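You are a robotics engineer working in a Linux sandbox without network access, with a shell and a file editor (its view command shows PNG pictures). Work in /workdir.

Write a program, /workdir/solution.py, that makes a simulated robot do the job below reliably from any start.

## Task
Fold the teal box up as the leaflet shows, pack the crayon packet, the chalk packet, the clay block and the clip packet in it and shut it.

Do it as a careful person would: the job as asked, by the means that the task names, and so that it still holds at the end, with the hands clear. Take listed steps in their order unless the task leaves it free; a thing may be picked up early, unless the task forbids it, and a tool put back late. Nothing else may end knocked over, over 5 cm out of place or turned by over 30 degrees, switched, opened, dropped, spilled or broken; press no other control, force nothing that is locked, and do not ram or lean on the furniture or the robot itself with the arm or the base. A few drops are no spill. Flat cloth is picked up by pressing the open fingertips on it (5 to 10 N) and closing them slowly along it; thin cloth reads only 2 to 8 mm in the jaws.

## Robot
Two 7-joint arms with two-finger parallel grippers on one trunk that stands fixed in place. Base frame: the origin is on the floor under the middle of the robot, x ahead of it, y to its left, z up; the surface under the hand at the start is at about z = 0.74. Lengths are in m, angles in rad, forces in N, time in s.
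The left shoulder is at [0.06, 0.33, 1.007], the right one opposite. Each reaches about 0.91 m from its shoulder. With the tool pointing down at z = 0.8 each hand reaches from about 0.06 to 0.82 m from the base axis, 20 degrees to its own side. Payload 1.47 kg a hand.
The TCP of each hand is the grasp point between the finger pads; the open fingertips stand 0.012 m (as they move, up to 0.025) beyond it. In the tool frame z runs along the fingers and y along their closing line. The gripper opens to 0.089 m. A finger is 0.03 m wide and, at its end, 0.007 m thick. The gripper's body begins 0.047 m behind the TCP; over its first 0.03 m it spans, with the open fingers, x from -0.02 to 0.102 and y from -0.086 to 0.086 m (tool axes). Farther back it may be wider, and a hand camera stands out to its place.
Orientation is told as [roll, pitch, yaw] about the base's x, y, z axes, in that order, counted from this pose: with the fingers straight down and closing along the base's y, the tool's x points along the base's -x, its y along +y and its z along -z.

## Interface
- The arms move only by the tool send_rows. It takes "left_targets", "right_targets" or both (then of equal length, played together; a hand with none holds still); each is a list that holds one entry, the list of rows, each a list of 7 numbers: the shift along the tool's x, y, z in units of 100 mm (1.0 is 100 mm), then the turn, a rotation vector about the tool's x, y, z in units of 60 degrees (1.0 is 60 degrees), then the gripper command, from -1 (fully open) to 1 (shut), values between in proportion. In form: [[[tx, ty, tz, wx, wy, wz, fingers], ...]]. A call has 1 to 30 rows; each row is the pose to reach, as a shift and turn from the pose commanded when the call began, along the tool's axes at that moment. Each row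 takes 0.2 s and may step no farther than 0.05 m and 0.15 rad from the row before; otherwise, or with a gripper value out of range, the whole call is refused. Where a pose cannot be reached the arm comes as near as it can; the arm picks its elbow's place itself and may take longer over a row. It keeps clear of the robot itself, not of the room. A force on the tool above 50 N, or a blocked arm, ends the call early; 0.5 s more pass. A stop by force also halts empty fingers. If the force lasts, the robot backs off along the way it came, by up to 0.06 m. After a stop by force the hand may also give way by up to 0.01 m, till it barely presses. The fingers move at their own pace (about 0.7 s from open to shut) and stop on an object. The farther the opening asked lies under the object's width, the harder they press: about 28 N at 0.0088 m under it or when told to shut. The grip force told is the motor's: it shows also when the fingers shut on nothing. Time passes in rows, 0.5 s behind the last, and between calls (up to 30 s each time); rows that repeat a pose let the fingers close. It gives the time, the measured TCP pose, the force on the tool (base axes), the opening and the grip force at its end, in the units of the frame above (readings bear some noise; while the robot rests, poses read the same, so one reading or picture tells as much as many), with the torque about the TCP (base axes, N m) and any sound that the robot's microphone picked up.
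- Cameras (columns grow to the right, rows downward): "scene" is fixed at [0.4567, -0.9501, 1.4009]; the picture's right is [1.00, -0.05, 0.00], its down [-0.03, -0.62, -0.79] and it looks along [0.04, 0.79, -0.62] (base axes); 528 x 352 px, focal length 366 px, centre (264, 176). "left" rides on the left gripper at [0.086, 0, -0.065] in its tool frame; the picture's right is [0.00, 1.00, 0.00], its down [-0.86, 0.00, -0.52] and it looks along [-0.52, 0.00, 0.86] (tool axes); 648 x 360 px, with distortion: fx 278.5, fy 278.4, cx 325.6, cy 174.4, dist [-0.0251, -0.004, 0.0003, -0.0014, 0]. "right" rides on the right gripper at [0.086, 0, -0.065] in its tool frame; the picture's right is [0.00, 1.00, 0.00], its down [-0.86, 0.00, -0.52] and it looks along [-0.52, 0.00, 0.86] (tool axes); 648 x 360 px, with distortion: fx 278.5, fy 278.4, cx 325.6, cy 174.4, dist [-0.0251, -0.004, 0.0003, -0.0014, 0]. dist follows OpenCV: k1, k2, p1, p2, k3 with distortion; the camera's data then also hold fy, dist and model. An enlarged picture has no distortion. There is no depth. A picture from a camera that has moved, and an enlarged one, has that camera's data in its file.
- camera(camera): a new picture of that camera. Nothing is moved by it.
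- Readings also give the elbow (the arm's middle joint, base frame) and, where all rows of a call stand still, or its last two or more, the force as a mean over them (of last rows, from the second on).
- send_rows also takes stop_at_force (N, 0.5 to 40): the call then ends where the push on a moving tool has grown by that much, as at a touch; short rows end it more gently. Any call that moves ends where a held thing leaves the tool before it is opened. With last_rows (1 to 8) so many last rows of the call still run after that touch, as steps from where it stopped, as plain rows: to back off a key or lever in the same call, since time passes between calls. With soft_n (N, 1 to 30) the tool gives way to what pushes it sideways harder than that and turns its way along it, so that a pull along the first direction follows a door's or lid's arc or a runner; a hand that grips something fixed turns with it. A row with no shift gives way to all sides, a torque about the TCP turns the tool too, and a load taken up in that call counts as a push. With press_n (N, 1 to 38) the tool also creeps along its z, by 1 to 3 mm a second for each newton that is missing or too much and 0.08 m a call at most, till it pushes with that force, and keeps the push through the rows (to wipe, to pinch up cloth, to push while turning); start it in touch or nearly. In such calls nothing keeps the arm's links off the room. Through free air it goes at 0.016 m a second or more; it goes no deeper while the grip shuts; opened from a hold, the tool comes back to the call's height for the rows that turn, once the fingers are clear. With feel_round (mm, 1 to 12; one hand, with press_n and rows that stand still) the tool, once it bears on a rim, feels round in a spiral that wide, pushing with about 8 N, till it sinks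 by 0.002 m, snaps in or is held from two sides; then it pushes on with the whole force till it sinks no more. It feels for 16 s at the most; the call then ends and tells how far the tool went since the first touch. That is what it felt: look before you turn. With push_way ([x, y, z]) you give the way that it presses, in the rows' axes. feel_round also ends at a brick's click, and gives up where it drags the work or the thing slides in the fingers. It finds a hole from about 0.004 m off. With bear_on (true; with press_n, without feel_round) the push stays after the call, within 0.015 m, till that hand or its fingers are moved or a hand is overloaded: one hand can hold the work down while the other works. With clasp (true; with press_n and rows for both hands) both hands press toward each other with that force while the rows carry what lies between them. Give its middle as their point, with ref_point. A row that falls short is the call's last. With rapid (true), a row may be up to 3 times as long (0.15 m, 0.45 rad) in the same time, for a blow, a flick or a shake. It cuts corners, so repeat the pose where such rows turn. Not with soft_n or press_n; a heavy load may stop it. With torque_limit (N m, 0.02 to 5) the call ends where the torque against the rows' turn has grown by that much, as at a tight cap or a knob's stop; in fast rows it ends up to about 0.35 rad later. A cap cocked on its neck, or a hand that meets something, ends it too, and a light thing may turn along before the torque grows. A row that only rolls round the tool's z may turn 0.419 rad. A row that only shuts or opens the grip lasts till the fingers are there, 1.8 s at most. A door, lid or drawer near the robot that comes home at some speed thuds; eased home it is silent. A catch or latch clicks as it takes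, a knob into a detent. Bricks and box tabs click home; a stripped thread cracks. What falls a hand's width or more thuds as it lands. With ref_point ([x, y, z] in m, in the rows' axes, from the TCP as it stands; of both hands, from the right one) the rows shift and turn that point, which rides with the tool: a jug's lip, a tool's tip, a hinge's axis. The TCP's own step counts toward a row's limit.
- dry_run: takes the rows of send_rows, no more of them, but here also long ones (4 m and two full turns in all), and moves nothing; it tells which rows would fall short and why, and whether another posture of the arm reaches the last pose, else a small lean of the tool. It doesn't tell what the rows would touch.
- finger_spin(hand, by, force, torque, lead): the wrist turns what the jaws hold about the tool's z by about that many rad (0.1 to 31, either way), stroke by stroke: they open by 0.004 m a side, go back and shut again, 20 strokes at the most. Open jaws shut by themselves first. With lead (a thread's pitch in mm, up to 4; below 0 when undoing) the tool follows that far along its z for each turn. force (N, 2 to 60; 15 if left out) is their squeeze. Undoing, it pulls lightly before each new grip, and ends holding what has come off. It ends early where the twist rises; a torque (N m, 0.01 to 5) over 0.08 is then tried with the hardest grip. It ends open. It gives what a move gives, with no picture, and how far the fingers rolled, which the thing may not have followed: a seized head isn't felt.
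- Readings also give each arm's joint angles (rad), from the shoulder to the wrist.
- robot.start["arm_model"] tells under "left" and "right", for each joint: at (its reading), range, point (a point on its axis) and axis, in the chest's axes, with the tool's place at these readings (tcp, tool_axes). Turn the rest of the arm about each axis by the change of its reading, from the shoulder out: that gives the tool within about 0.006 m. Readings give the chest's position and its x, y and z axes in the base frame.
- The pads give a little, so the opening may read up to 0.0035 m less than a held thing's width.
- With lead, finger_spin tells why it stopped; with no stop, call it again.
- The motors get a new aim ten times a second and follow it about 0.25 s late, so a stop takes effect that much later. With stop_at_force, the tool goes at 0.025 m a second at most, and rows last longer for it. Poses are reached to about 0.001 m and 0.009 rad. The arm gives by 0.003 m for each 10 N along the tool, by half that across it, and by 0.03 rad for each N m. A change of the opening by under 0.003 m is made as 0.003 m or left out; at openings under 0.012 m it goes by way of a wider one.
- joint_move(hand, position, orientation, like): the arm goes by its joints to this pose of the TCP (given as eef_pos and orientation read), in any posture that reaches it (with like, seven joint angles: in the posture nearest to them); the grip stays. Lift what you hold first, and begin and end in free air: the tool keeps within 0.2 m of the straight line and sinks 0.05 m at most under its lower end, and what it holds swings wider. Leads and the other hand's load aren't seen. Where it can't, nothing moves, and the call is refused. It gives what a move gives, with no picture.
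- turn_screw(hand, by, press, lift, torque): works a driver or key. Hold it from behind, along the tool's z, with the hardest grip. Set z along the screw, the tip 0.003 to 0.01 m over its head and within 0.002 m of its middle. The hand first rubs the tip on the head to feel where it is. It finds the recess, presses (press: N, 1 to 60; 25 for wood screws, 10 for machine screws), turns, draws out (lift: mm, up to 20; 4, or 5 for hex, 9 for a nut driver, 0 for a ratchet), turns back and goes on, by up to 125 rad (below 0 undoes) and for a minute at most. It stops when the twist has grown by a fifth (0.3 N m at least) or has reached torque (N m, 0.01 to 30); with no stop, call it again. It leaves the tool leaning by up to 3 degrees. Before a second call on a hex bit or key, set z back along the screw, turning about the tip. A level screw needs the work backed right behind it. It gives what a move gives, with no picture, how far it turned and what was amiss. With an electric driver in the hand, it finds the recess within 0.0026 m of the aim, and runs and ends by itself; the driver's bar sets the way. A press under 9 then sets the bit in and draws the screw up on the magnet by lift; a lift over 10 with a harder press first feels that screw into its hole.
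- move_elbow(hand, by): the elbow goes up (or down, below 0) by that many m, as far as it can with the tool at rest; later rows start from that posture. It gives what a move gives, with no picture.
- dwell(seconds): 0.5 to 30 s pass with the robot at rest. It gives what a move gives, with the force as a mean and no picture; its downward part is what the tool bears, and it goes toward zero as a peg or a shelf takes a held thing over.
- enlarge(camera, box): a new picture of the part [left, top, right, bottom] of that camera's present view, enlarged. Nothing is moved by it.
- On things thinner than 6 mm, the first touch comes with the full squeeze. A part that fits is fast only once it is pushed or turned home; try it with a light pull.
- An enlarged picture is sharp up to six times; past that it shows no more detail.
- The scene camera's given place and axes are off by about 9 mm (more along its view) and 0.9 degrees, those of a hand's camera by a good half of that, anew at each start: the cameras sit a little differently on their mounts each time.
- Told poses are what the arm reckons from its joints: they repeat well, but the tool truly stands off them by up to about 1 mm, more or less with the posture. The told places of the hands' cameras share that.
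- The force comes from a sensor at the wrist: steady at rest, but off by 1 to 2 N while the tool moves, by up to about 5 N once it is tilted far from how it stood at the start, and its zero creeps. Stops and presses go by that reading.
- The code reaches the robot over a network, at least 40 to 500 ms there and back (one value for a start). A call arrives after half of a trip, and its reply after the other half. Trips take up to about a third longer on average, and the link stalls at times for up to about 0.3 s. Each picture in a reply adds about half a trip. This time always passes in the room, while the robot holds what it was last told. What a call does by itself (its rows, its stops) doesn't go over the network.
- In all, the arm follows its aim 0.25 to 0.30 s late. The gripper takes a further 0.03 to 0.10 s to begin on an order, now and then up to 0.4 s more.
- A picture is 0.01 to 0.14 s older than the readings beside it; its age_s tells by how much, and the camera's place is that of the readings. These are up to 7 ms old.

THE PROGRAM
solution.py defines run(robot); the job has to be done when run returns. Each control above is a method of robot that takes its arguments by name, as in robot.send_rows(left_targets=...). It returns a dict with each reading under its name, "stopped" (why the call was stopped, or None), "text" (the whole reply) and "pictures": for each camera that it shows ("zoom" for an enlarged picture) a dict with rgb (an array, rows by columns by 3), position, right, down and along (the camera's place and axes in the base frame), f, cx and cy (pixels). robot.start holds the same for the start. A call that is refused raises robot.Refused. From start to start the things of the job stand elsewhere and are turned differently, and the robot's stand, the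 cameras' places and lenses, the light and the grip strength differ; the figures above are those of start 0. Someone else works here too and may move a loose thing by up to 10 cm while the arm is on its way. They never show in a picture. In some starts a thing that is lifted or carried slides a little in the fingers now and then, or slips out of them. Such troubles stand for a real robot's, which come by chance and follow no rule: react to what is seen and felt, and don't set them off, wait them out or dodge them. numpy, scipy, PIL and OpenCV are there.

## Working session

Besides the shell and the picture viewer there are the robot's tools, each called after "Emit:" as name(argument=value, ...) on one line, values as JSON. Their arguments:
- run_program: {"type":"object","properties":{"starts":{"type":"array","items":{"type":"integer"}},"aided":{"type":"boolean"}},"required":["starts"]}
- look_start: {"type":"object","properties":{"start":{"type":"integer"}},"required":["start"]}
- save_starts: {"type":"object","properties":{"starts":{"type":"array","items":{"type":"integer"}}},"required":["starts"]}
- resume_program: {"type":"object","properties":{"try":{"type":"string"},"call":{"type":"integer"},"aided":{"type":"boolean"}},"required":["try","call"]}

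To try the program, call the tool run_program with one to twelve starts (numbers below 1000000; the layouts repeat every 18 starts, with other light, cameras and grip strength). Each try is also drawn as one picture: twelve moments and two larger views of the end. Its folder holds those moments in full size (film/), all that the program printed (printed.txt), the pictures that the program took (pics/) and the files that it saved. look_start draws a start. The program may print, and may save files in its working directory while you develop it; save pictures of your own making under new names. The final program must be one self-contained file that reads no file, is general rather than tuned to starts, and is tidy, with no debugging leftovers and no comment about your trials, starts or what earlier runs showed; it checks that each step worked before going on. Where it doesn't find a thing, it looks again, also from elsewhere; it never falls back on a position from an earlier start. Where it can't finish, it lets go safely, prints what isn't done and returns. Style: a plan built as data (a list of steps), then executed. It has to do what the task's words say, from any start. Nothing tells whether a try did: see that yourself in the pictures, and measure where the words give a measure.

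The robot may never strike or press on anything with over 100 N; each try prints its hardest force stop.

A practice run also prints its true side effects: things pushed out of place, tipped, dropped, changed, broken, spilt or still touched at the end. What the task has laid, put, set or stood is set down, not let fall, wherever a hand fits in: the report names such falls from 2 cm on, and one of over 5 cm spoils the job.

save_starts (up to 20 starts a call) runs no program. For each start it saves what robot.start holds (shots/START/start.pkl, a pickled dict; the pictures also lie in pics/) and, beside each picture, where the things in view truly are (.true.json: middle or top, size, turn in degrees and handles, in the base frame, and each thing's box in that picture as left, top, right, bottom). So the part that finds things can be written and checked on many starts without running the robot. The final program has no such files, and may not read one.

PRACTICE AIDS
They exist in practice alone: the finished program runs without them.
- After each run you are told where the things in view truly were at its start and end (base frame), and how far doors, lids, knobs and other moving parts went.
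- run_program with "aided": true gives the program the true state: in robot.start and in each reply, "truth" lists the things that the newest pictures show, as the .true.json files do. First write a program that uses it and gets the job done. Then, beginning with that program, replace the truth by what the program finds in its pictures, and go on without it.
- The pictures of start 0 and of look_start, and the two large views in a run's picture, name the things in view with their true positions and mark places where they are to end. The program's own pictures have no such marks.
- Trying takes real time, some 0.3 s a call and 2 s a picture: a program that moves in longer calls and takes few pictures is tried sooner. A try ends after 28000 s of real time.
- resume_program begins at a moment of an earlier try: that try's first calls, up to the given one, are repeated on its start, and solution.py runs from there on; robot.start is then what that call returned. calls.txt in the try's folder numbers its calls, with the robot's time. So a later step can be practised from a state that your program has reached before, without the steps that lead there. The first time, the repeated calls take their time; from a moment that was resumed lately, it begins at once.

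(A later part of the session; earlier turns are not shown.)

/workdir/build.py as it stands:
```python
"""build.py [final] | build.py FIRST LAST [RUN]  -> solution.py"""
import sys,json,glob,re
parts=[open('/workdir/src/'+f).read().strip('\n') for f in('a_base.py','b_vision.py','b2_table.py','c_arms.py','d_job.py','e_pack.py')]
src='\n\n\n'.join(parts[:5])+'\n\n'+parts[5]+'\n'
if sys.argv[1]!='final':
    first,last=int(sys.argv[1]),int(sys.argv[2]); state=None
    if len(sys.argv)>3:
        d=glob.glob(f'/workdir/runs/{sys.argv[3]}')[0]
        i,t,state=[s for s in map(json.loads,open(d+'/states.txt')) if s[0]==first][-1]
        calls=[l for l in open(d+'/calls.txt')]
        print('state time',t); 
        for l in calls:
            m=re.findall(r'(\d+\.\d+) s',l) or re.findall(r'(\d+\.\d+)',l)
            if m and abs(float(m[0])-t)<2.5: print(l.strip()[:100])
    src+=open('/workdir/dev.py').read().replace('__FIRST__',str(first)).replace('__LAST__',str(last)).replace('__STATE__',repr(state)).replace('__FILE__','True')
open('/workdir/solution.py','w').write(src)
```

```bash
cd /workdir && ls && wc -l src/*.py build.py dev.py mock.py && cat src/a_base.py src/b_vision.py
```

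```text
body.py
build.py
dev.py
head.py
lib0.py
lib1.py
main.py
mock.py
mont.py
pics
rect.py
res.py
runs
sh.sh
shots
solution.py
src
start0
t1.py
t2.py
t3.py
t4.py
t5.py
t6.py
tail.py
topv.py
truthlib.py
v
vt.py
  102 src/a_base.py
  119 src/b2_table.py
  263 src/b_vision.py
  135 src/c_arms.py
  407 src/d_job.py
  132 src/e_pack.py
   15 src/survey_main.py
   16 build.py
   83 dev.py
   94 mock.py
 1366 total
"""Fold a roll-end mailer box, pack four packets in it and shut it.

Lengths are in mm and angles in degrees. The box frame has its origin on the table under the
middle of the box's base; U points to the box's left side, V to its front, Z up.
"""
import re
from collections import namedtuple

import cv2
import numpy as np
from scipy import ndimage
from scipy.optimize import least_squares
from scipy.spatial.transform import Rotation

U, V, Z = np.eye(3)
HANDS = ("left", "right")
OTHER = {"left": "right", "right": "left"}
SHOULDER = {"left": np.array([60.0, 330.0, 1007.0]), "right": np.array([60.0, -330.0, 1007.0])}
TABLE = 740.0
OPEN = 89.0
FINGER_HALF_WIDTH = 14.5
FINGER_END = 4.3


class Failed(Exception):
    """A step did not work, and trying again did not help."""


# ---------------------------------------------------------------- geometry

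def unit(vector):
    return np.asarray(vector, float) / np.linalg.norm(vector)


def turn(axis, angle):
    return Rotation.from_rotvec(unit(axis) * np.radians(angle)).as_matrix()


def frame(axes, origin):
    pose = np.eye(4)
    pose[:3, :3], pose[:3, 3] = axes, origin
    return pose


def table_frame(x, y, yaw):
    return frame(turn(Z, yaw), (x, y, TABLE))


def carry(pose, points):
    return np.asarray(points, float) @ pose[:3, :3].T + pose[:3, 3]


def shifted(pose, step):
    return frame(pose[:3, :3], pose[:3, 3] + step)


def bearing(vector):
    return np.degrees(np.arctan2(vector[1], vector[0]))


def heading(angle):
    return turn(Z, angle) @ U


def wrapped(angle, period=360):
    return (angle + period / 2) % period - period / 2


def raised(outward, angle):
    """The direction that stands `angle` above `outward`."""
    return outward * np.cos(np.radians(angle)) + Z * np.sin(np.radians(angle))


def aim(camera, lean=(0, 0, 0)):
    """Tool axes: fingers down, the camera toward `camera`, the wrist tilted by the vector `lean`."""
    upright = np.column_stack([unit(camera), np.cross(unit(camera), Z), -Z])
    return Rotation.from_rotvec(np.radians(np.cross(Z, lean))).as_matrix() @ upright


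def unaim(axes):
    """The camera's bearing and the lean from which `aim` makes these axes."""
    up = -axes[:, 2]
    flat = np.hypot(up[0], up[1])
    lean = np.array([up[0], up[1], 0.0]) / max(flat, 1e-9) * np.degrees(np.arctan2(flat, up[2]))
    return bearing(Rotation.from_rotvec(-np.radians(np.cross(Z, lean))).apply(axes[:, 0])), lean


def tip(width):
    """The point midway between the fingertips, in the tool frame; they swing forward as they close."""
    return Z * (np.sqrt(55 ** 2 - (width / 2 - 9) ** 2) - 30)


def pad(axes, side, width, thickness=0.0):
    """The tip of the finger toward `side`: its pad's edge, or with `thickness` its back's."""
    return tip(width) + V * np.sign(axes[:, 1] @ side) * (width / 2 + thickness)


def flank(axes, side, width):
    """The point between the fingertips' narrow ends that face toward `side`."""
    return tip(width) + U * np.sign(round(axes[:, 0] @ side, 3)) * FINGER_HALF_WIDTH


# ---------------------------------------------------------------- the box as hinged panels

CARD = 3.0


class Panel:
    """A convex piece of card, described where it lies in the flat blank."""

    def __init__(self, outline, parent=None, hinge=(0, 0), outward=U):
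        self.parent, self.outward = parent, outward
        self.hinge = np.array([*hinge, CARD / 2])
        self.corners = cv2.convexHull(np.float32(outline))[:, 0].astype(float)
        self.length = max((self.corners - hinge) @ outward[:2])
        faces, limits, samples = [Z, -Z], [CARD, 0.0], []
        for first, second in zip(self.corners, np.roll(self.corners, -1, axis=0)):
            along = np.append(unit(second - first), 0)
            faces.append(np.cross(along, Z))
            limits.append(faces[-1][:2] @ first)
            count = int(np.linalg.norm(second - first) / 5)
            for part in (np.arange(count) + 0.5) / max(count, 1):
                for height, cap in ((CARD, Z), (0.0, -Z)):
                    samples.append([np.append(first + part * (second - first), height), along, faces[-1], cap])
        self.faces, self.limits, self.samples = np.array(faces), np.array(limits), np.array(samples)

    def bent(self, angle):
        axes = turn(np.cross(self.outward, Z), angle)
        return frame(axes, self.hinge - axes @ self.hinge)

    def is_hit(self, eye, rays):
        slope = rays @ self.faces.T
        distance = (self.limits - self.faces @ eye) / np.where(slope == 0, 1e-12, slope)
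        return np.where(slope < 0, distance, 0).max(axis=1) < np.where(slope < 0, np.inf, distance).min(axis=1)


def make_panels():
    def strip(*half):
        return [(sign * u, v) for u, v in half for sign in (1, -1)]

    panels = {
        "base": Panel(strip((101.5, 86.5), (101.5, -86.5))),
        "front wall": Panel(strip((101.5, 86.5), (101.5, 139.6)), "base", (0, 86.5), V),
        "wall top": Panel(strip((98.6, 139.6), (98.6, 146.6)), "front wall", (0, 139.6), V),
        "inner wall": Panel(strip((98.6, 146.6), (95.6, 196.5)), "wall top", (0, 146.6), V),
        "back wall": Panel(strip((101.5, -86.5), (101.5, -139.6)), "base", (0, -86.5), -V),
        "lid": Panel(strip((97, -139.6), (97, -302)), "back wall", (0, -139.6), -V),
        "flap": Panel(strip((91.5, -302), (79.5, -346)), "lid", (0, -302), -V),
    }
    wing = [(97, -147), (106, -149), (116, -155), (128, -170), (140.8, -196), (140.8, -278), (97, -295)]
    ear = [(104.5, 83.2), (152, 83.2), (152, 121.7), (142, 142.2), (104.5, 142.2)]
    for side, su in (("left", 1), ("right", -1)):
        wall = [(su * u, v) for u in (101.5, 154.3) for v in (83.2, -83.2)]
        panels[f"{side} side"] = Panel(wall, "base", (su * 101.5, 0), su * U)
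        panels[f"{side} wing"] = Panel([(su * u, v) for u, v in wing], "lid", (su * 97, -220), su * U)
        tab = [(su * u, v) for u, v in ((37, 196.5), (73, 196.5), (71, 199.3), (39, 199.3))]
        panels[f"{side} tab"] = Panel(tab, "inner wall", (0, 196.5), V)
        for end, sv in (("front", 1), ("back", -1)):
            panels[f"{side} {end} ear"] = Panel([(su * u, sv * v) for u, v in ear], f"{side} side",
                                                (su * 101.5, sv * 83.2), sv * V)
    return panels


PANELS = make_panels()


class Box:
    """Where the box lies (x, y, yaw) and how far each panel is folded."""

    def __init__(self, place, angles=None):
        self.place = np.array(place, float)
        self.angles = dict(angles or dict.fromkeys(PANELS, 0.0))
        self.error = np.inf

    def folded(self, angles):
        return Box(self.place, {**self.angles, **angles})

    def distance(self, place):
        """How far the box's corners lie from where they would at another place."""
        return np.linalg.norm(self.place[:2] - place[:2]) + 3 * abs(wrapped(self.place[2] - place[2]))

    @property
    def pose(self):
        return table_frame(*self.place)

    def panel_poses(self):
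        poses = {None: self.pose}
        for name, panel in PANELS.items():
            poses[name] = poses[panel.parent] @ panel.bent(self.angles[name])
        return poses

    def covers(self, view, pixels):
        rays, poses = view.rays(pixels), self.panel_poses()
        covered = np.zeros(len(rays), bool)
        for name, panel in PANELS.items():
            inverse = np.linalg.inv(poses[name])
            covered |= panel.is_hit(carry(inverse, view.pose[:3, 3]), rays @ inverse[:3, :3].T)
        return covered

    def silhouette(self, view):
        """Points on the box's outline in the picture: (panel, flat point, pixel, outward normal)."""
        poses, found = self.panel_poses(), []
        for index, (name, panel) in enumerate(PANELS.items()):
            point, along, face, cap = panel.samples.transpose(1, 0, 2)
            sight = carry(np.linalg.inv(poses[name]), view.pose[:3, 3]) - point
            pixel, ahead, beyond = (view.project(carry(poses[name], point + step)) for step in (0, along, face + cap))
            keep = ((sight * face).sum(1) * (sight * cap).sum(1) < 0) & view.shows(pixel, 5)
            normal = (ahead - pixel)[keep] @ [[0, 1], [-1, 0]]
            normal *= np.sign((normal * (beyond - pixel)[keep]).sum(1, keepdims=True))
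            normal /= np.linalg.norm(normal, axis=1, keepdims=True) + 1e-12
            found.append((np.full(keep.sum(), index), point[keep], pixel[keep], normal))
        index, point, pixel, normal = (np.concatenate(part) for part in zip(*found))
        free = ~self.covers(view, pixel + 0.5 * normal) & ~self.covers(view, pixel + 5 * normal)
        return index[free], point[free], pixel[free], normal[free]


# ---------------------------------------------------------------- pictures

WOOD = np.array([140.0, 120.0, 88.0])


class View:
    """A hand camera's picture, freed of distortion. `mount` corrects the camera's told place."""

    def __init__(self, picture, mount):
        self.focal = np.array([picture["f"], picture.get("fy", picture["f"])])
        self.centre = np.array([picture["cx"], picture["cy"]])
        lens = np.array([[self.focal[0], 0, self.centre[0]], [0, self.focal[1], self.centre[1]], [0, 0, 1]])
        rgb = cv2.undistort(np.ascontiguousarray(picture["rgb"][..., :3]), lens,
                            np.array(picture.get("dist", np.zeros(5)), float))
        self.rgb = cv2.GaussianBlur(np.float32(rgb), (0, 0), 0.8)
        axes = Rotation.from_matrix(np.column_stack([picture[key] for key in ("right", "down", "along")]))
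        self.told = frame(axes.as_matrix(), 1000 * np.array(picture["position"]))
        self.mount = mount
        brown = self.rgb[self._brown()]
        if len(brown) > 4000 and np.percentile(brown[:, 1], 95) > 80:
            self.rgb *= WOOD / np.median(brown[brown[:, 1] > 0.75 * np.percentile(brown[:, 1], 95)], axis=0)
        red, green, blue = self.rgb.transpose(2, 0, 1)
        self.tint = (green + blue) / 2 - red
        self.teal = (red < 0.75 * green - 3) & (blue > 0.8 * green) & (blue < 1.3 * green)
        self.wood = self._brown()
        self.dark = self.rgb.max(axis=2) < 55

    def _brown(self):
        red, green, blue = self.rgb.transpose(2, 0, 1)
        return (red > green) & (red < 1.45 * green) & (blue < 0.85 * green) & (blue > 0.5 * green) & (green > 45)

    @property
    def pose(self):
        return self.told @ frame(Rotation.from_rotvec(self.mount[3:], degrees=True).as_matrix(), self.mount[:3])

    def project(self, points):
        local = carry(np.linalg.inv(self.pose), points)
        return self.centre + self.focal * local[..., :2] / np.maximum(local[..., 2:], 1e-3)

    def rays(self, pixels):
        return np.column_stack([(pixels - self.centre) / self.focal, np.ones(len(pixels))]) @ self.pose[:3, :3].T

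    def on_level(self, pixels, height):
        rays, eye = self.rays(pixels), self.pose[:3, 3]
        return eye + rays * ((height - eye[2]) / np.minimum(rays[:, 2], -0.05))[:, None]

    def shows(self, pixels, margin=0):
        return ((pixels >= margin) & (pixels <= np.array(self.teal.shape[::-1]) - 1 - margin)).all(axis=-1)

    @staticmethod
    def read(layer, pixels):
        return ndimage.map_coordinates(np.float32(layer), [pixels[..., 1], pixels[..., 0]], order=1)

    def grid(self, step):
        rows, columns = np.mgrid[step // 2:self.teal.shape[0]:step, step // 2:self.teal.shape[1]:step]
        return np.column_stack([columns.ravel(), rows.ravel()]), rows.shape


def largest_patch(mask):
    labels, count = ndimage.label(mask)
    return labels == 1 + np.argmax(np.bincount(labels.ravel())[1:]) if count else mask


def find_edges(view, pixel, normal, reach):
    """How far along each normal the card ends and the table begins; NaN where that is not seen."""
    steps, half = np.arange(-reach - 3, reach + 3.1, 0.5), 6
    line = pixel[:, None] + steps[:, None] * normal[:, None]
    tint, teal, wood = (view.read(layer, line) for layer in (view.tint, view.teal, view.wood))
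    valid = (teal[:, :-2 * half] > 0.9) & (wood[:, 2 * half:] > 0.9)
    drop = (tint[:, half - 2:-half - 2] - tint[:, half + 2:tint.shape[1] - half + 2]) * valid
    best = np.argmax(drop / (1 + np.abs(steps[half:-half]) / (2 * reach)), axis=1)
    window = np.take_along_axis(tint, best[:, None] + np.arange(2 * half + 1), axis=1)
    share = (window - window[:, -1:]) / np.maximum(window[:, :1] - window[:, -1:], 1)
    return np.where(drop.max(axis=1) > 15, steps[best] + 0.5 * (share.sum(axis=1) - 0.5), np.nan)


def fit_box(box, views, doubt, reaches=(10, 5, 3), mounts=(), slack=20.0):
    """Lays the box's outline on the edges in the views, and returns the box that fits.

    `doubt` names the angles that may be off, and by how much; `slack` does so for the place.
    The `mounts` given are corrected along the way.
    """
    names = list(doubt)
    prior = np.concatenate([box.place, [box.angles[name] for name in names], np.zeros(6 * len(mounts))])
    spread = np.concatenate([[slack, slack, slack / 4], list(doubt.values()), ([6] * 3 + [0.7] * 3) * len(mounts)])

    def unpack(values):
        for index, mount in enumerate(mounts):
            mount[:] = values[3 + len(names):][6 * index:6 * index + 6]
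        return Box(values[:3], {**box.angles, **dict(zip(names, values[3:]))})

    def misses(values, edges):
        poses = unpack(values).panel_poses()
        stack = np.array([poses[name] for name in PANELS])
        gaps = []
        for view, index, point, seen, normal in edges:
            placed = np.einsum("nij,nj->ni", stack[index, :3, :3], point) + stack[index, :3, 3]
            gaps.append(((view.project(placed) - seen) * normal).sum(axis=1))
        return np.concatenate(gaps)

    values = np.concatenate([prior[:3 + len(names)], *mounts])
    for reach in reaches:
        edges = []
        for view in views:
            index, point, pixel, normal = unpack(values).silhouette(view)
            offset = find_edges(view, pixel, normal, reach)
            seen = np.isfinite(offset)
            edges.append((view, index[seen], point[seen], (pixel + offset[:, None] * normal)[seen], normal[seen]))
        gaps = misses(values, edges)
        slopes = np.column_stack([(misses(values + 0.01 * step, edges) - gaps) / 0.01 for step in np.eye(len(values))])
        for scale in (reach, reach / 2, reach / 3, reach / 4):
            weights = 0.3 / (1 + (gaps / scale) ** 2)
            firmness = slopes.T @ (weights[:, None] * slopes) + np.diag(spread ** -2.0)
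            values = values - np.linalg.solve(firmness, slopes.T @ (weights * gaps) + (values - prior) / spread ** 2)
            gaps = misses(values, edges)
    fitted = unpack(values)
    fitted.error = (np.sqrt(np.diag(np.linalg.inv(firmness)))[:3] * (1, 1, 3)).max()
    fitted.gaps, fitted.edges = gaps, edges
    return fitted


def mismatch(box, view):
    """The area in mm2 where the picture shows table in place of the box, or more card beside it."""
    pixels, shape = view.grid(4)
    covered = box.covers(view, pixels).reshape(shape)
    teal, wood = (layer[pixels[:, 1], pixels[:, 0]].reshape(shape) for layer in (view.teal, view.wood))
    joined = ndimage.binary_propagation(teal & covered, mask=teal)
    wrong = ndimage.binary_opening((covered & wood) | (joined & ~covered), np.ones((2, 2)))
    depth = carry(np.linalg.inv(view.pose), view.on_level(pixels[wrong.ravel()], TABLE))[:, 2]
    return ((4 * np.minimum(depth, 450) / view.focal[0]) ** 2).sum()


def search_box(angles, view, yaws):
    """The place at which a box folded like this best covers the largest teal patch of a view from above."""
    pixels, shape = view.grid(8)
    patch = largest_patch(ndimage.binary_opening(view.teal, iterations=2))[pixels[:, 1], pixels[:, 0]]
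    if patch.sum() < 30:
        return None
    known = patch | view.wood[pixels[:, 1], pixels[:, 0]]
    ground = view.on_level(pixels, TABLE)[:, :2]
    trials = []
    for yaw in yaws:
        box = Box([*ground[patch].mean(axis=0), yaw], angles)
        for _ in range(4):
            covered = box.covers(view, pixels) & known
            overlap = (covered & patch).sum() / (covered | patch).sum()
            trials.append((overlap, Box(box.place, angles)))
            box.place[:2] += ground[patch].mean(axis=0) - ground[covered].mean(axis=0) if covered.any() else 0
    return max(trials, key=lambda trial: trial[0])[1]
```

```bash
cd /workdir && cat src/b2_table.py src/c_arms.py
```

```text
# ---------------------------------------------------------------- the table and the packets

class TableMap:
    """How far each spot lies from the things on the table, and from its near edge."""

    CELL = 4
    CORNER = np.array([100.0, -900.0])

    def __init__(self, views):
        cells = np.moveaxis(np.mgrid[:230, :360], 0, -1)
        ground = np.concatenate([self.CORNER + self.CELL * cells, np.full((230, 360, 1), TABLE)], axis=-1)
        free, taken = np.zeros((2, 230, 360), bool)
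        for view in views:
            pixels = view.project(ground)
            lit_wood = view.wood & (view.rgb[..., 1] > 0.65 * WOOD[1])
            wood, teal, dark = (view.read(layer, pixels) > 0.5 for layer in (lit_wood, view.teal, view.dark))
            free |= wood | largest_patch(teal)
            taken |= view.shows(pixels, 3) & ~wood & ~dark
        free = largest_patch(ndimage.binary_opening(ndimage.binary_closing(free), iterations=2))
        top = np.zeros(free.shape, np.uint8)
        cv2.fillConvexPoly(top, cv2.convexHull(np.int32(np.argwhere(free)[:, ::-1])), 1)
        beyond_edge = np.maximum.accumulate(top, axis=0) > 0
        self.things = ndimage.binary_opening(taken & ~free & ndimage.binary_erosion(beyond_edge, iterations=4),
                                             iterations=2)
        self.to_things = self._distances(~self.things)
        self.to_edge = self._distances(beyond_edge)

    def _distances(self, inside):
        return self.CELL * (ndimage.distance_transform_edt(inside) - ndimage.distance_transform_edt(~inside))

    def read(self, layer, points):
        cells = np.moveaxis((points[..., :2] - self.CORNER) / self.CELL, -1, 0)
        return ndimage.map_coordinates(layer, cells, order=1, mode="nearest")

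    def trouble(self, places, room, reached):
        """By how many mm a box at these places lacks `room`, table under it, or the left arm's reach."""
        def laid(points):
            spots = (places[:, :1] + 1j * places[:, 1:2]
                     + np.exp(1j * np.radians(places[:, 2:])) * (np.asarray(points, float) @ [1, 1j]))
            return np.stack([spots.real, spots.imag], axis=-1)

        outline = np.concatenate([np.linspace(a, b, 9) for a, b in zip(room, room[1:])])
        probes = np.concatenate([outline * (sign * part, part) for sign in (1, -1) for part in (1, 0.6)])
        crowded = -self.read(self.to_things, laid(probes)).min(axis=1)
        overhang = -self.read(self.to_edge, laid([(-125, 140), (-125, -300)])).min(axis=1)
        spots = np.array(reached, float)
        far = (np.linalg.norm(laid(spots[:, :2]) - SHOULDER["left"][:2], axis=-1) - spots[:, 2]).max(axis=1)
        askew = 2 * (np.abs(wrapped(places[:, 2])) - 8)
        return np.maximum([2 * crowded, overhang, far, askew], 0).sum(axis=0)

    def best_place(self, room, reached):
        places = np.mgrid[350:571:5, -330:-69:5, -8:9:4].reshape(3, -1).T.astype(float)
        margin = np.array(room) + 6 * np.sign(room)
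        unease = (((places - (455, -110, 0)) / (30, 60, 5)) ** 2).sum(axis=1)
        return places[np.argmin(self.trouble(places, room, reached) + 0.5 * self.trouble(places, margin, reached) + unease)]


Packet = namedtuple("Packet", "size hue hue_span pale slot")
PACKETS = {
    "crayon packet": Packet((90, 52, 16), 50, 8, 0.42, (-37, 31)),
    "chalk packet": Packet((82, 44, 20), 225, 20, 0.17, (-42, -38)),
    "clay block": Packet((75, 40, 18), 0, 14, 0.17, (43, -38)),
    "clip packet": Packet((60, 40, 18), 125, 24, 0.11, (48, 31)),
}
BOARD = 9.0
Sighting = namedtuple("Sighting", "foot yaw miss")


def packet_patch(view, packet, level):
    """The pixels of a packet's colour that lie together."""
    hue, saturation, value = cv2.cvtColor(view.rgb / 255, cv2.COLOR_RGB2HSV).transpose(2, 0, 1)
    coloured = (np.abs(wrapped(hue - packet.hue)) < packet.hue_span) & (saturation * value > 0.05)
    seeds = ndimage.binary_opening(coloured & (saturation > packet.pale + 0.07), iterations=2)
    pixels = np.argwhere(seeds)[:, ::-1]
    ground = view.on_level(pixels, level + packet.size[2])
    on_table = np.linalg.norm(ground[:, :2] - (550, 0), axis=1) < 520
    seeds[pixels[~on_table, 1], pixels[~on_table, 0]] = False
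    if not seeds.any():
        return seeds
    middle = view.on_level(np.argwhere(largest_patch(seeds))[:, ::-1], level + packet.size[2]).mean(axis=0)
    apart = np.linalg.norm(ground - middle, axis=1) > packet.size[0]
    seeds[pixels[apart, 1], pixels[apart, 0]] = False
    return ndimage.binary_dilation(seeds, iterations=12,
                                   mask=ndimage.binary_opening(coloured & (saturation > packet.pale)))


def sight_packet(view, packet, level=None):
    """Fits the packet's outline to its colour. Gives the middle of its underside and its turn, or None."""
    patch = packet_patch(view, packet, level or TABLE + BOARD)
    if patch.sum() < 120:
        return None
    if level is None:
        ring = ndimage.binary_dilation(patch, iterations=8) & ~ndimage.binary_dilation(patch, iterations=4)
        level = TABLE + (CARD if view.teal[ring].mean() > 0.4 else 0 if view.wood[ring].mean() > 0.55 else BOARD)
    rim = np.argwhere(patch & ~ndimage.binary_erosion(patch))[:, ::-1].astype(float)

    def beyond(points, corners):
        hull = cv2.convexHull(np.float32(corners))[:, 0]
        order = cv2.convexHull(np.float32(corners), returnPoints=False)[:, 0] if len(hull) > 2 else [0, 1, 2]
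        hull = np.asarray(corners)[order]
        normals = (np.roll(hull, -1, axis=0) - hull) @ [[0, -1], [1, 0]]
        normals /= np.linalg.norm(normals, axis=1, keepdims=True) + 1e-9
        return (points @ normals.T - (hull * normals).sum(axis=1)).max(axis=1)

    rim = rim[(beyond(rim, rim) > -1.5) & view.shows(rim, 4)]
    if len(rim) < 30:
        return None
    block = (np.mgrid[:2, :2, :2].reshape(3, -1).T - (0.5, 0.5, 0)) * packet.size

    def misses(values):
        x, y, yaw, swell = values
        corners = view.project(carry(frame(turn(Z, yaw), (x, y, level)), block))
        return np.append(beyond(rim, corners) - swell, 3 * swell)

    middle, _, angle = cv2.minAreaRect(np.float32(view.on_level(rim, level + 0.7 * packet.size[2])[:, :2]))
    fit = min((least_squares(misses, [*middle, angle + quarter, 0], loss="soft_l1", f_scale=0.7, diff_step=1e-5)
               for quarter in (0, 90)), key=lambda result: result.cost)
    miss = np.percentile(np.abs(fit.fun), 75) + max(0, abs(fit.x[3]) - 1.5)
    return Sighting(np.append(fit.x[:2], level), fit.x[2], miss)
# ---------------------------------------------------------------- arms

class Arms:
    """Turns paths of (pose, opening) into rows, and keeps the poses that the robot counts from."""

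    def __init__(self, robot):
        self.robot = robot
        self.reply = robot.start
        self.aimed = {hand: self.pose(hand) for hand in HANDS}
        self.opening = {hand: min(OPEN, self.width(hand)) for hand in HANDS}
        self.pressing = {}
        self.clicks = 0

    def pose(self, hand):
        axes = Rotation.from_euler("xyz", self.reply[hand + "_orientation"]).as_matrix()
        return frame(axes @ np.diag([-1.0, 1.0, -1.0]), 1000 * np.array(self.reply[hand + "_eef_pos"]))

    def width(self, hand):
        return 1000 * self.reply[hand + "_gripper_width"]

    def force(self, hand):
        return np.array(self.reply.get(hand + "_mean force", self.reply[hand + "_contact_force"]))

    def dwell(self, seconds):
        self.reply = self.robot.dwell(seconds=seconds)

    def move(self, hand, path, **options):
        return self.move_both({hand: path}, **options)

    def nudge(self, hand, step, **options):
        return self.move(hand, [(shifted(self.aimed[hand], step), self.opening[hand])], **options)

    def grip(self, hand, opening):
        self.move(hand, [(self.aimed[hand], opening)], rest=3)
        return self.width(hand)

    def move_both(self, paths, speed=200, wait=0, rest=0, **options):
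        """Follows the paths side by side. Tells whether they were followed to their ends."""
        last = {hand: (self.aimed[hand], self.opening[hand]) for hand in paths}
        rows = [last] * wait
        for waypoints in zip(*paths.values()):
            goal = dict(zip(paths, waypoints))
            count = max(self._row_count(last[hand][0], goal[hand][0], speed) for hand in paths)
            rows += [{hand: self._between(last[hand], goal[hand], (i + 1) / count) for hand in paths}
                     for i in range(count)]
            last = goal
        return self._play(rows + [last] * rest, options)

    @staticmethod
    def _row_count(start, end, speed):
        angle = Rotation.from_matrix(start[:3, :3].T @ end[:3, :3]).magnitude()
        distance = np.linalg.norm(end[:3, 3] - start[:3, 3])
        return max(1, int(np.ceil(max(distance / (0.2 * speed), angle / 0.145) - 1e-6)))

    @staticmethod
    def _between(start, end, part):
        (first, first_width), (second, second_width) = start, end
        swing = Rotation.from_matrix(first[:3, :3].T @ second[:3, :3]).as_rotvec()
        axes = first[:3, :3] @ Rotation.from_rotvec(swing * part).as_matrix()
        return (frame(axes, first[:3, 3] + part * (second[:3, 3] - first[:3, 3])),
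                first_width + part * (second_width - first_width))

    def _row(self, hand, pose, opening):
        step = np.linalg.inv(self.aimed[hand]) @ pose
        swing = Rotation.from_matrix(step[:3, :3]).as_rotvec(degrees=True)
        return [float(x) for x in (*step[:3, 3] / 100, *swing / 60, np.clip(1 - 2 * opening / OPEN, -1, 1))]

    def _play(self, rows, options):
        while rows:
            count = 0
            for row in rows[:30]:
                if count and max(np.linalg.norm(self._row(hand, *row[hand])[3:6]) for hand in row) > 2.8:
                    break
                count += 1
            targets = {hand + "_targets": [[self._row(hand, *row[hand]) for row in rows[:count]]]
                       for hand in rows[0]}
            self.reply = self.robot.send_rows(**targets, **options)
            self.clicks += sum(line.count("click") for line in self.reply["text"].splitlines() if "heard" in line)
            if self.reply["stopped"]:
                return self._go_on(rows, count, options)
            for hand, (pose, opening) in rows[count - 1].items():
                self.aimed[hand] = self.pose(hand) if "press_n" in options else pose
                self.opening[hand] = opening
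            rows = rows[count:]
        return True

    def _go_on(self, rows, count, options):
        """After a stop both hands count from where they stand, so a holding hand has to press again.

        Card that slips off the fingers also stops a call; the path then simply goes on.
        """
        found = re.search(r"row (\d+)", self.reply["text"])
        stop = min(int(found.group(1)), count) - 1 if found else 0
        harmless = "held thing" in self.reply["stopped"]
        reply = self.reply
        self.aimed = {hand: self.pose(hand) for hand in HANDS}
        for hand, (_, opening) in rows[stop].items():
            self.opening[hand] = opening
        for hand, (_, pressed) in self.pressing.items():
            if hand not in rows[0]:
                self.move(hand, [(pressed, self.opening[hand])], speed=40)
        if not harmless:
            self.reply = reply
            return False
        paths = {hand: [row[hand] for row in rows[stop:]] for hand in rows[0]}
        return self.move_both(paths, speed=240, **options)

    def _swing(self, hand, goal):
        """The turn about the vertical to the goal's bearing that keeps the last joint in range."""
        start = self.aimed[hand]
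        swing = unaim(goal[:3, :3])[0] - unaim(start[:3, :3])[0]
        arm_swing = bearing(goal[:3, 3] - SHOULDER[hand]) - bearing(start[:3, 3] - SHOULDER[hand])
        joint = np.degrees(self.reply[hand + "_joint angles"][6])
        sense = 1 if hand == "left" else -1
        return min(swing + 360 * np.arange(-2, 3), key=lambda s: abs(joint + sense * (s - arm_swing)))

    def travel(self, hand, goal, opening, height=120, speed=230):
        """Goes up to `height` above the table, across, and down to the goal."""
        start = self.aimed[hand]
        (first, first_lean), (_, lean) = unaim(start[:3, :3]), unaim(goal[:3, :3])
        swing = self._swing(hand, goal)
        here, there = (np.append(pose[:2, 3], max(pose[2, 3], TABLE + height)) for pose in (start, goal))
        angle = np.hypot(swing, np.linalg.norm(lean - first_lean))
        count = int(max(np.linalg.norm(there - here) / (0.19 * speed), angle / 7.8)) + 1
        path = [(frame(start[:3, :3], here), self.opening[hand])] if here[2] > start[2, 3] else []
        for part in np.arange(1, count + 1) / count:
            axes = aim(heading(first + part * swing), first_lean + part * (lean - first_lean))
            path.append((frame(axes, here + part * (there - here)), opening))
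        if not self.move(hand, path + [(goal, opening)], speed=speed):
            raise Failed(f"the {hand} hand met something on its way")
        if np.linalg.norm(self.pose(hand)[:3, 3] - goal[:3, 3]) > 5:
            self.aimed[hand] = self.pose(hand)
            self.move(hand, [(goal, opening)], speed=60)
```

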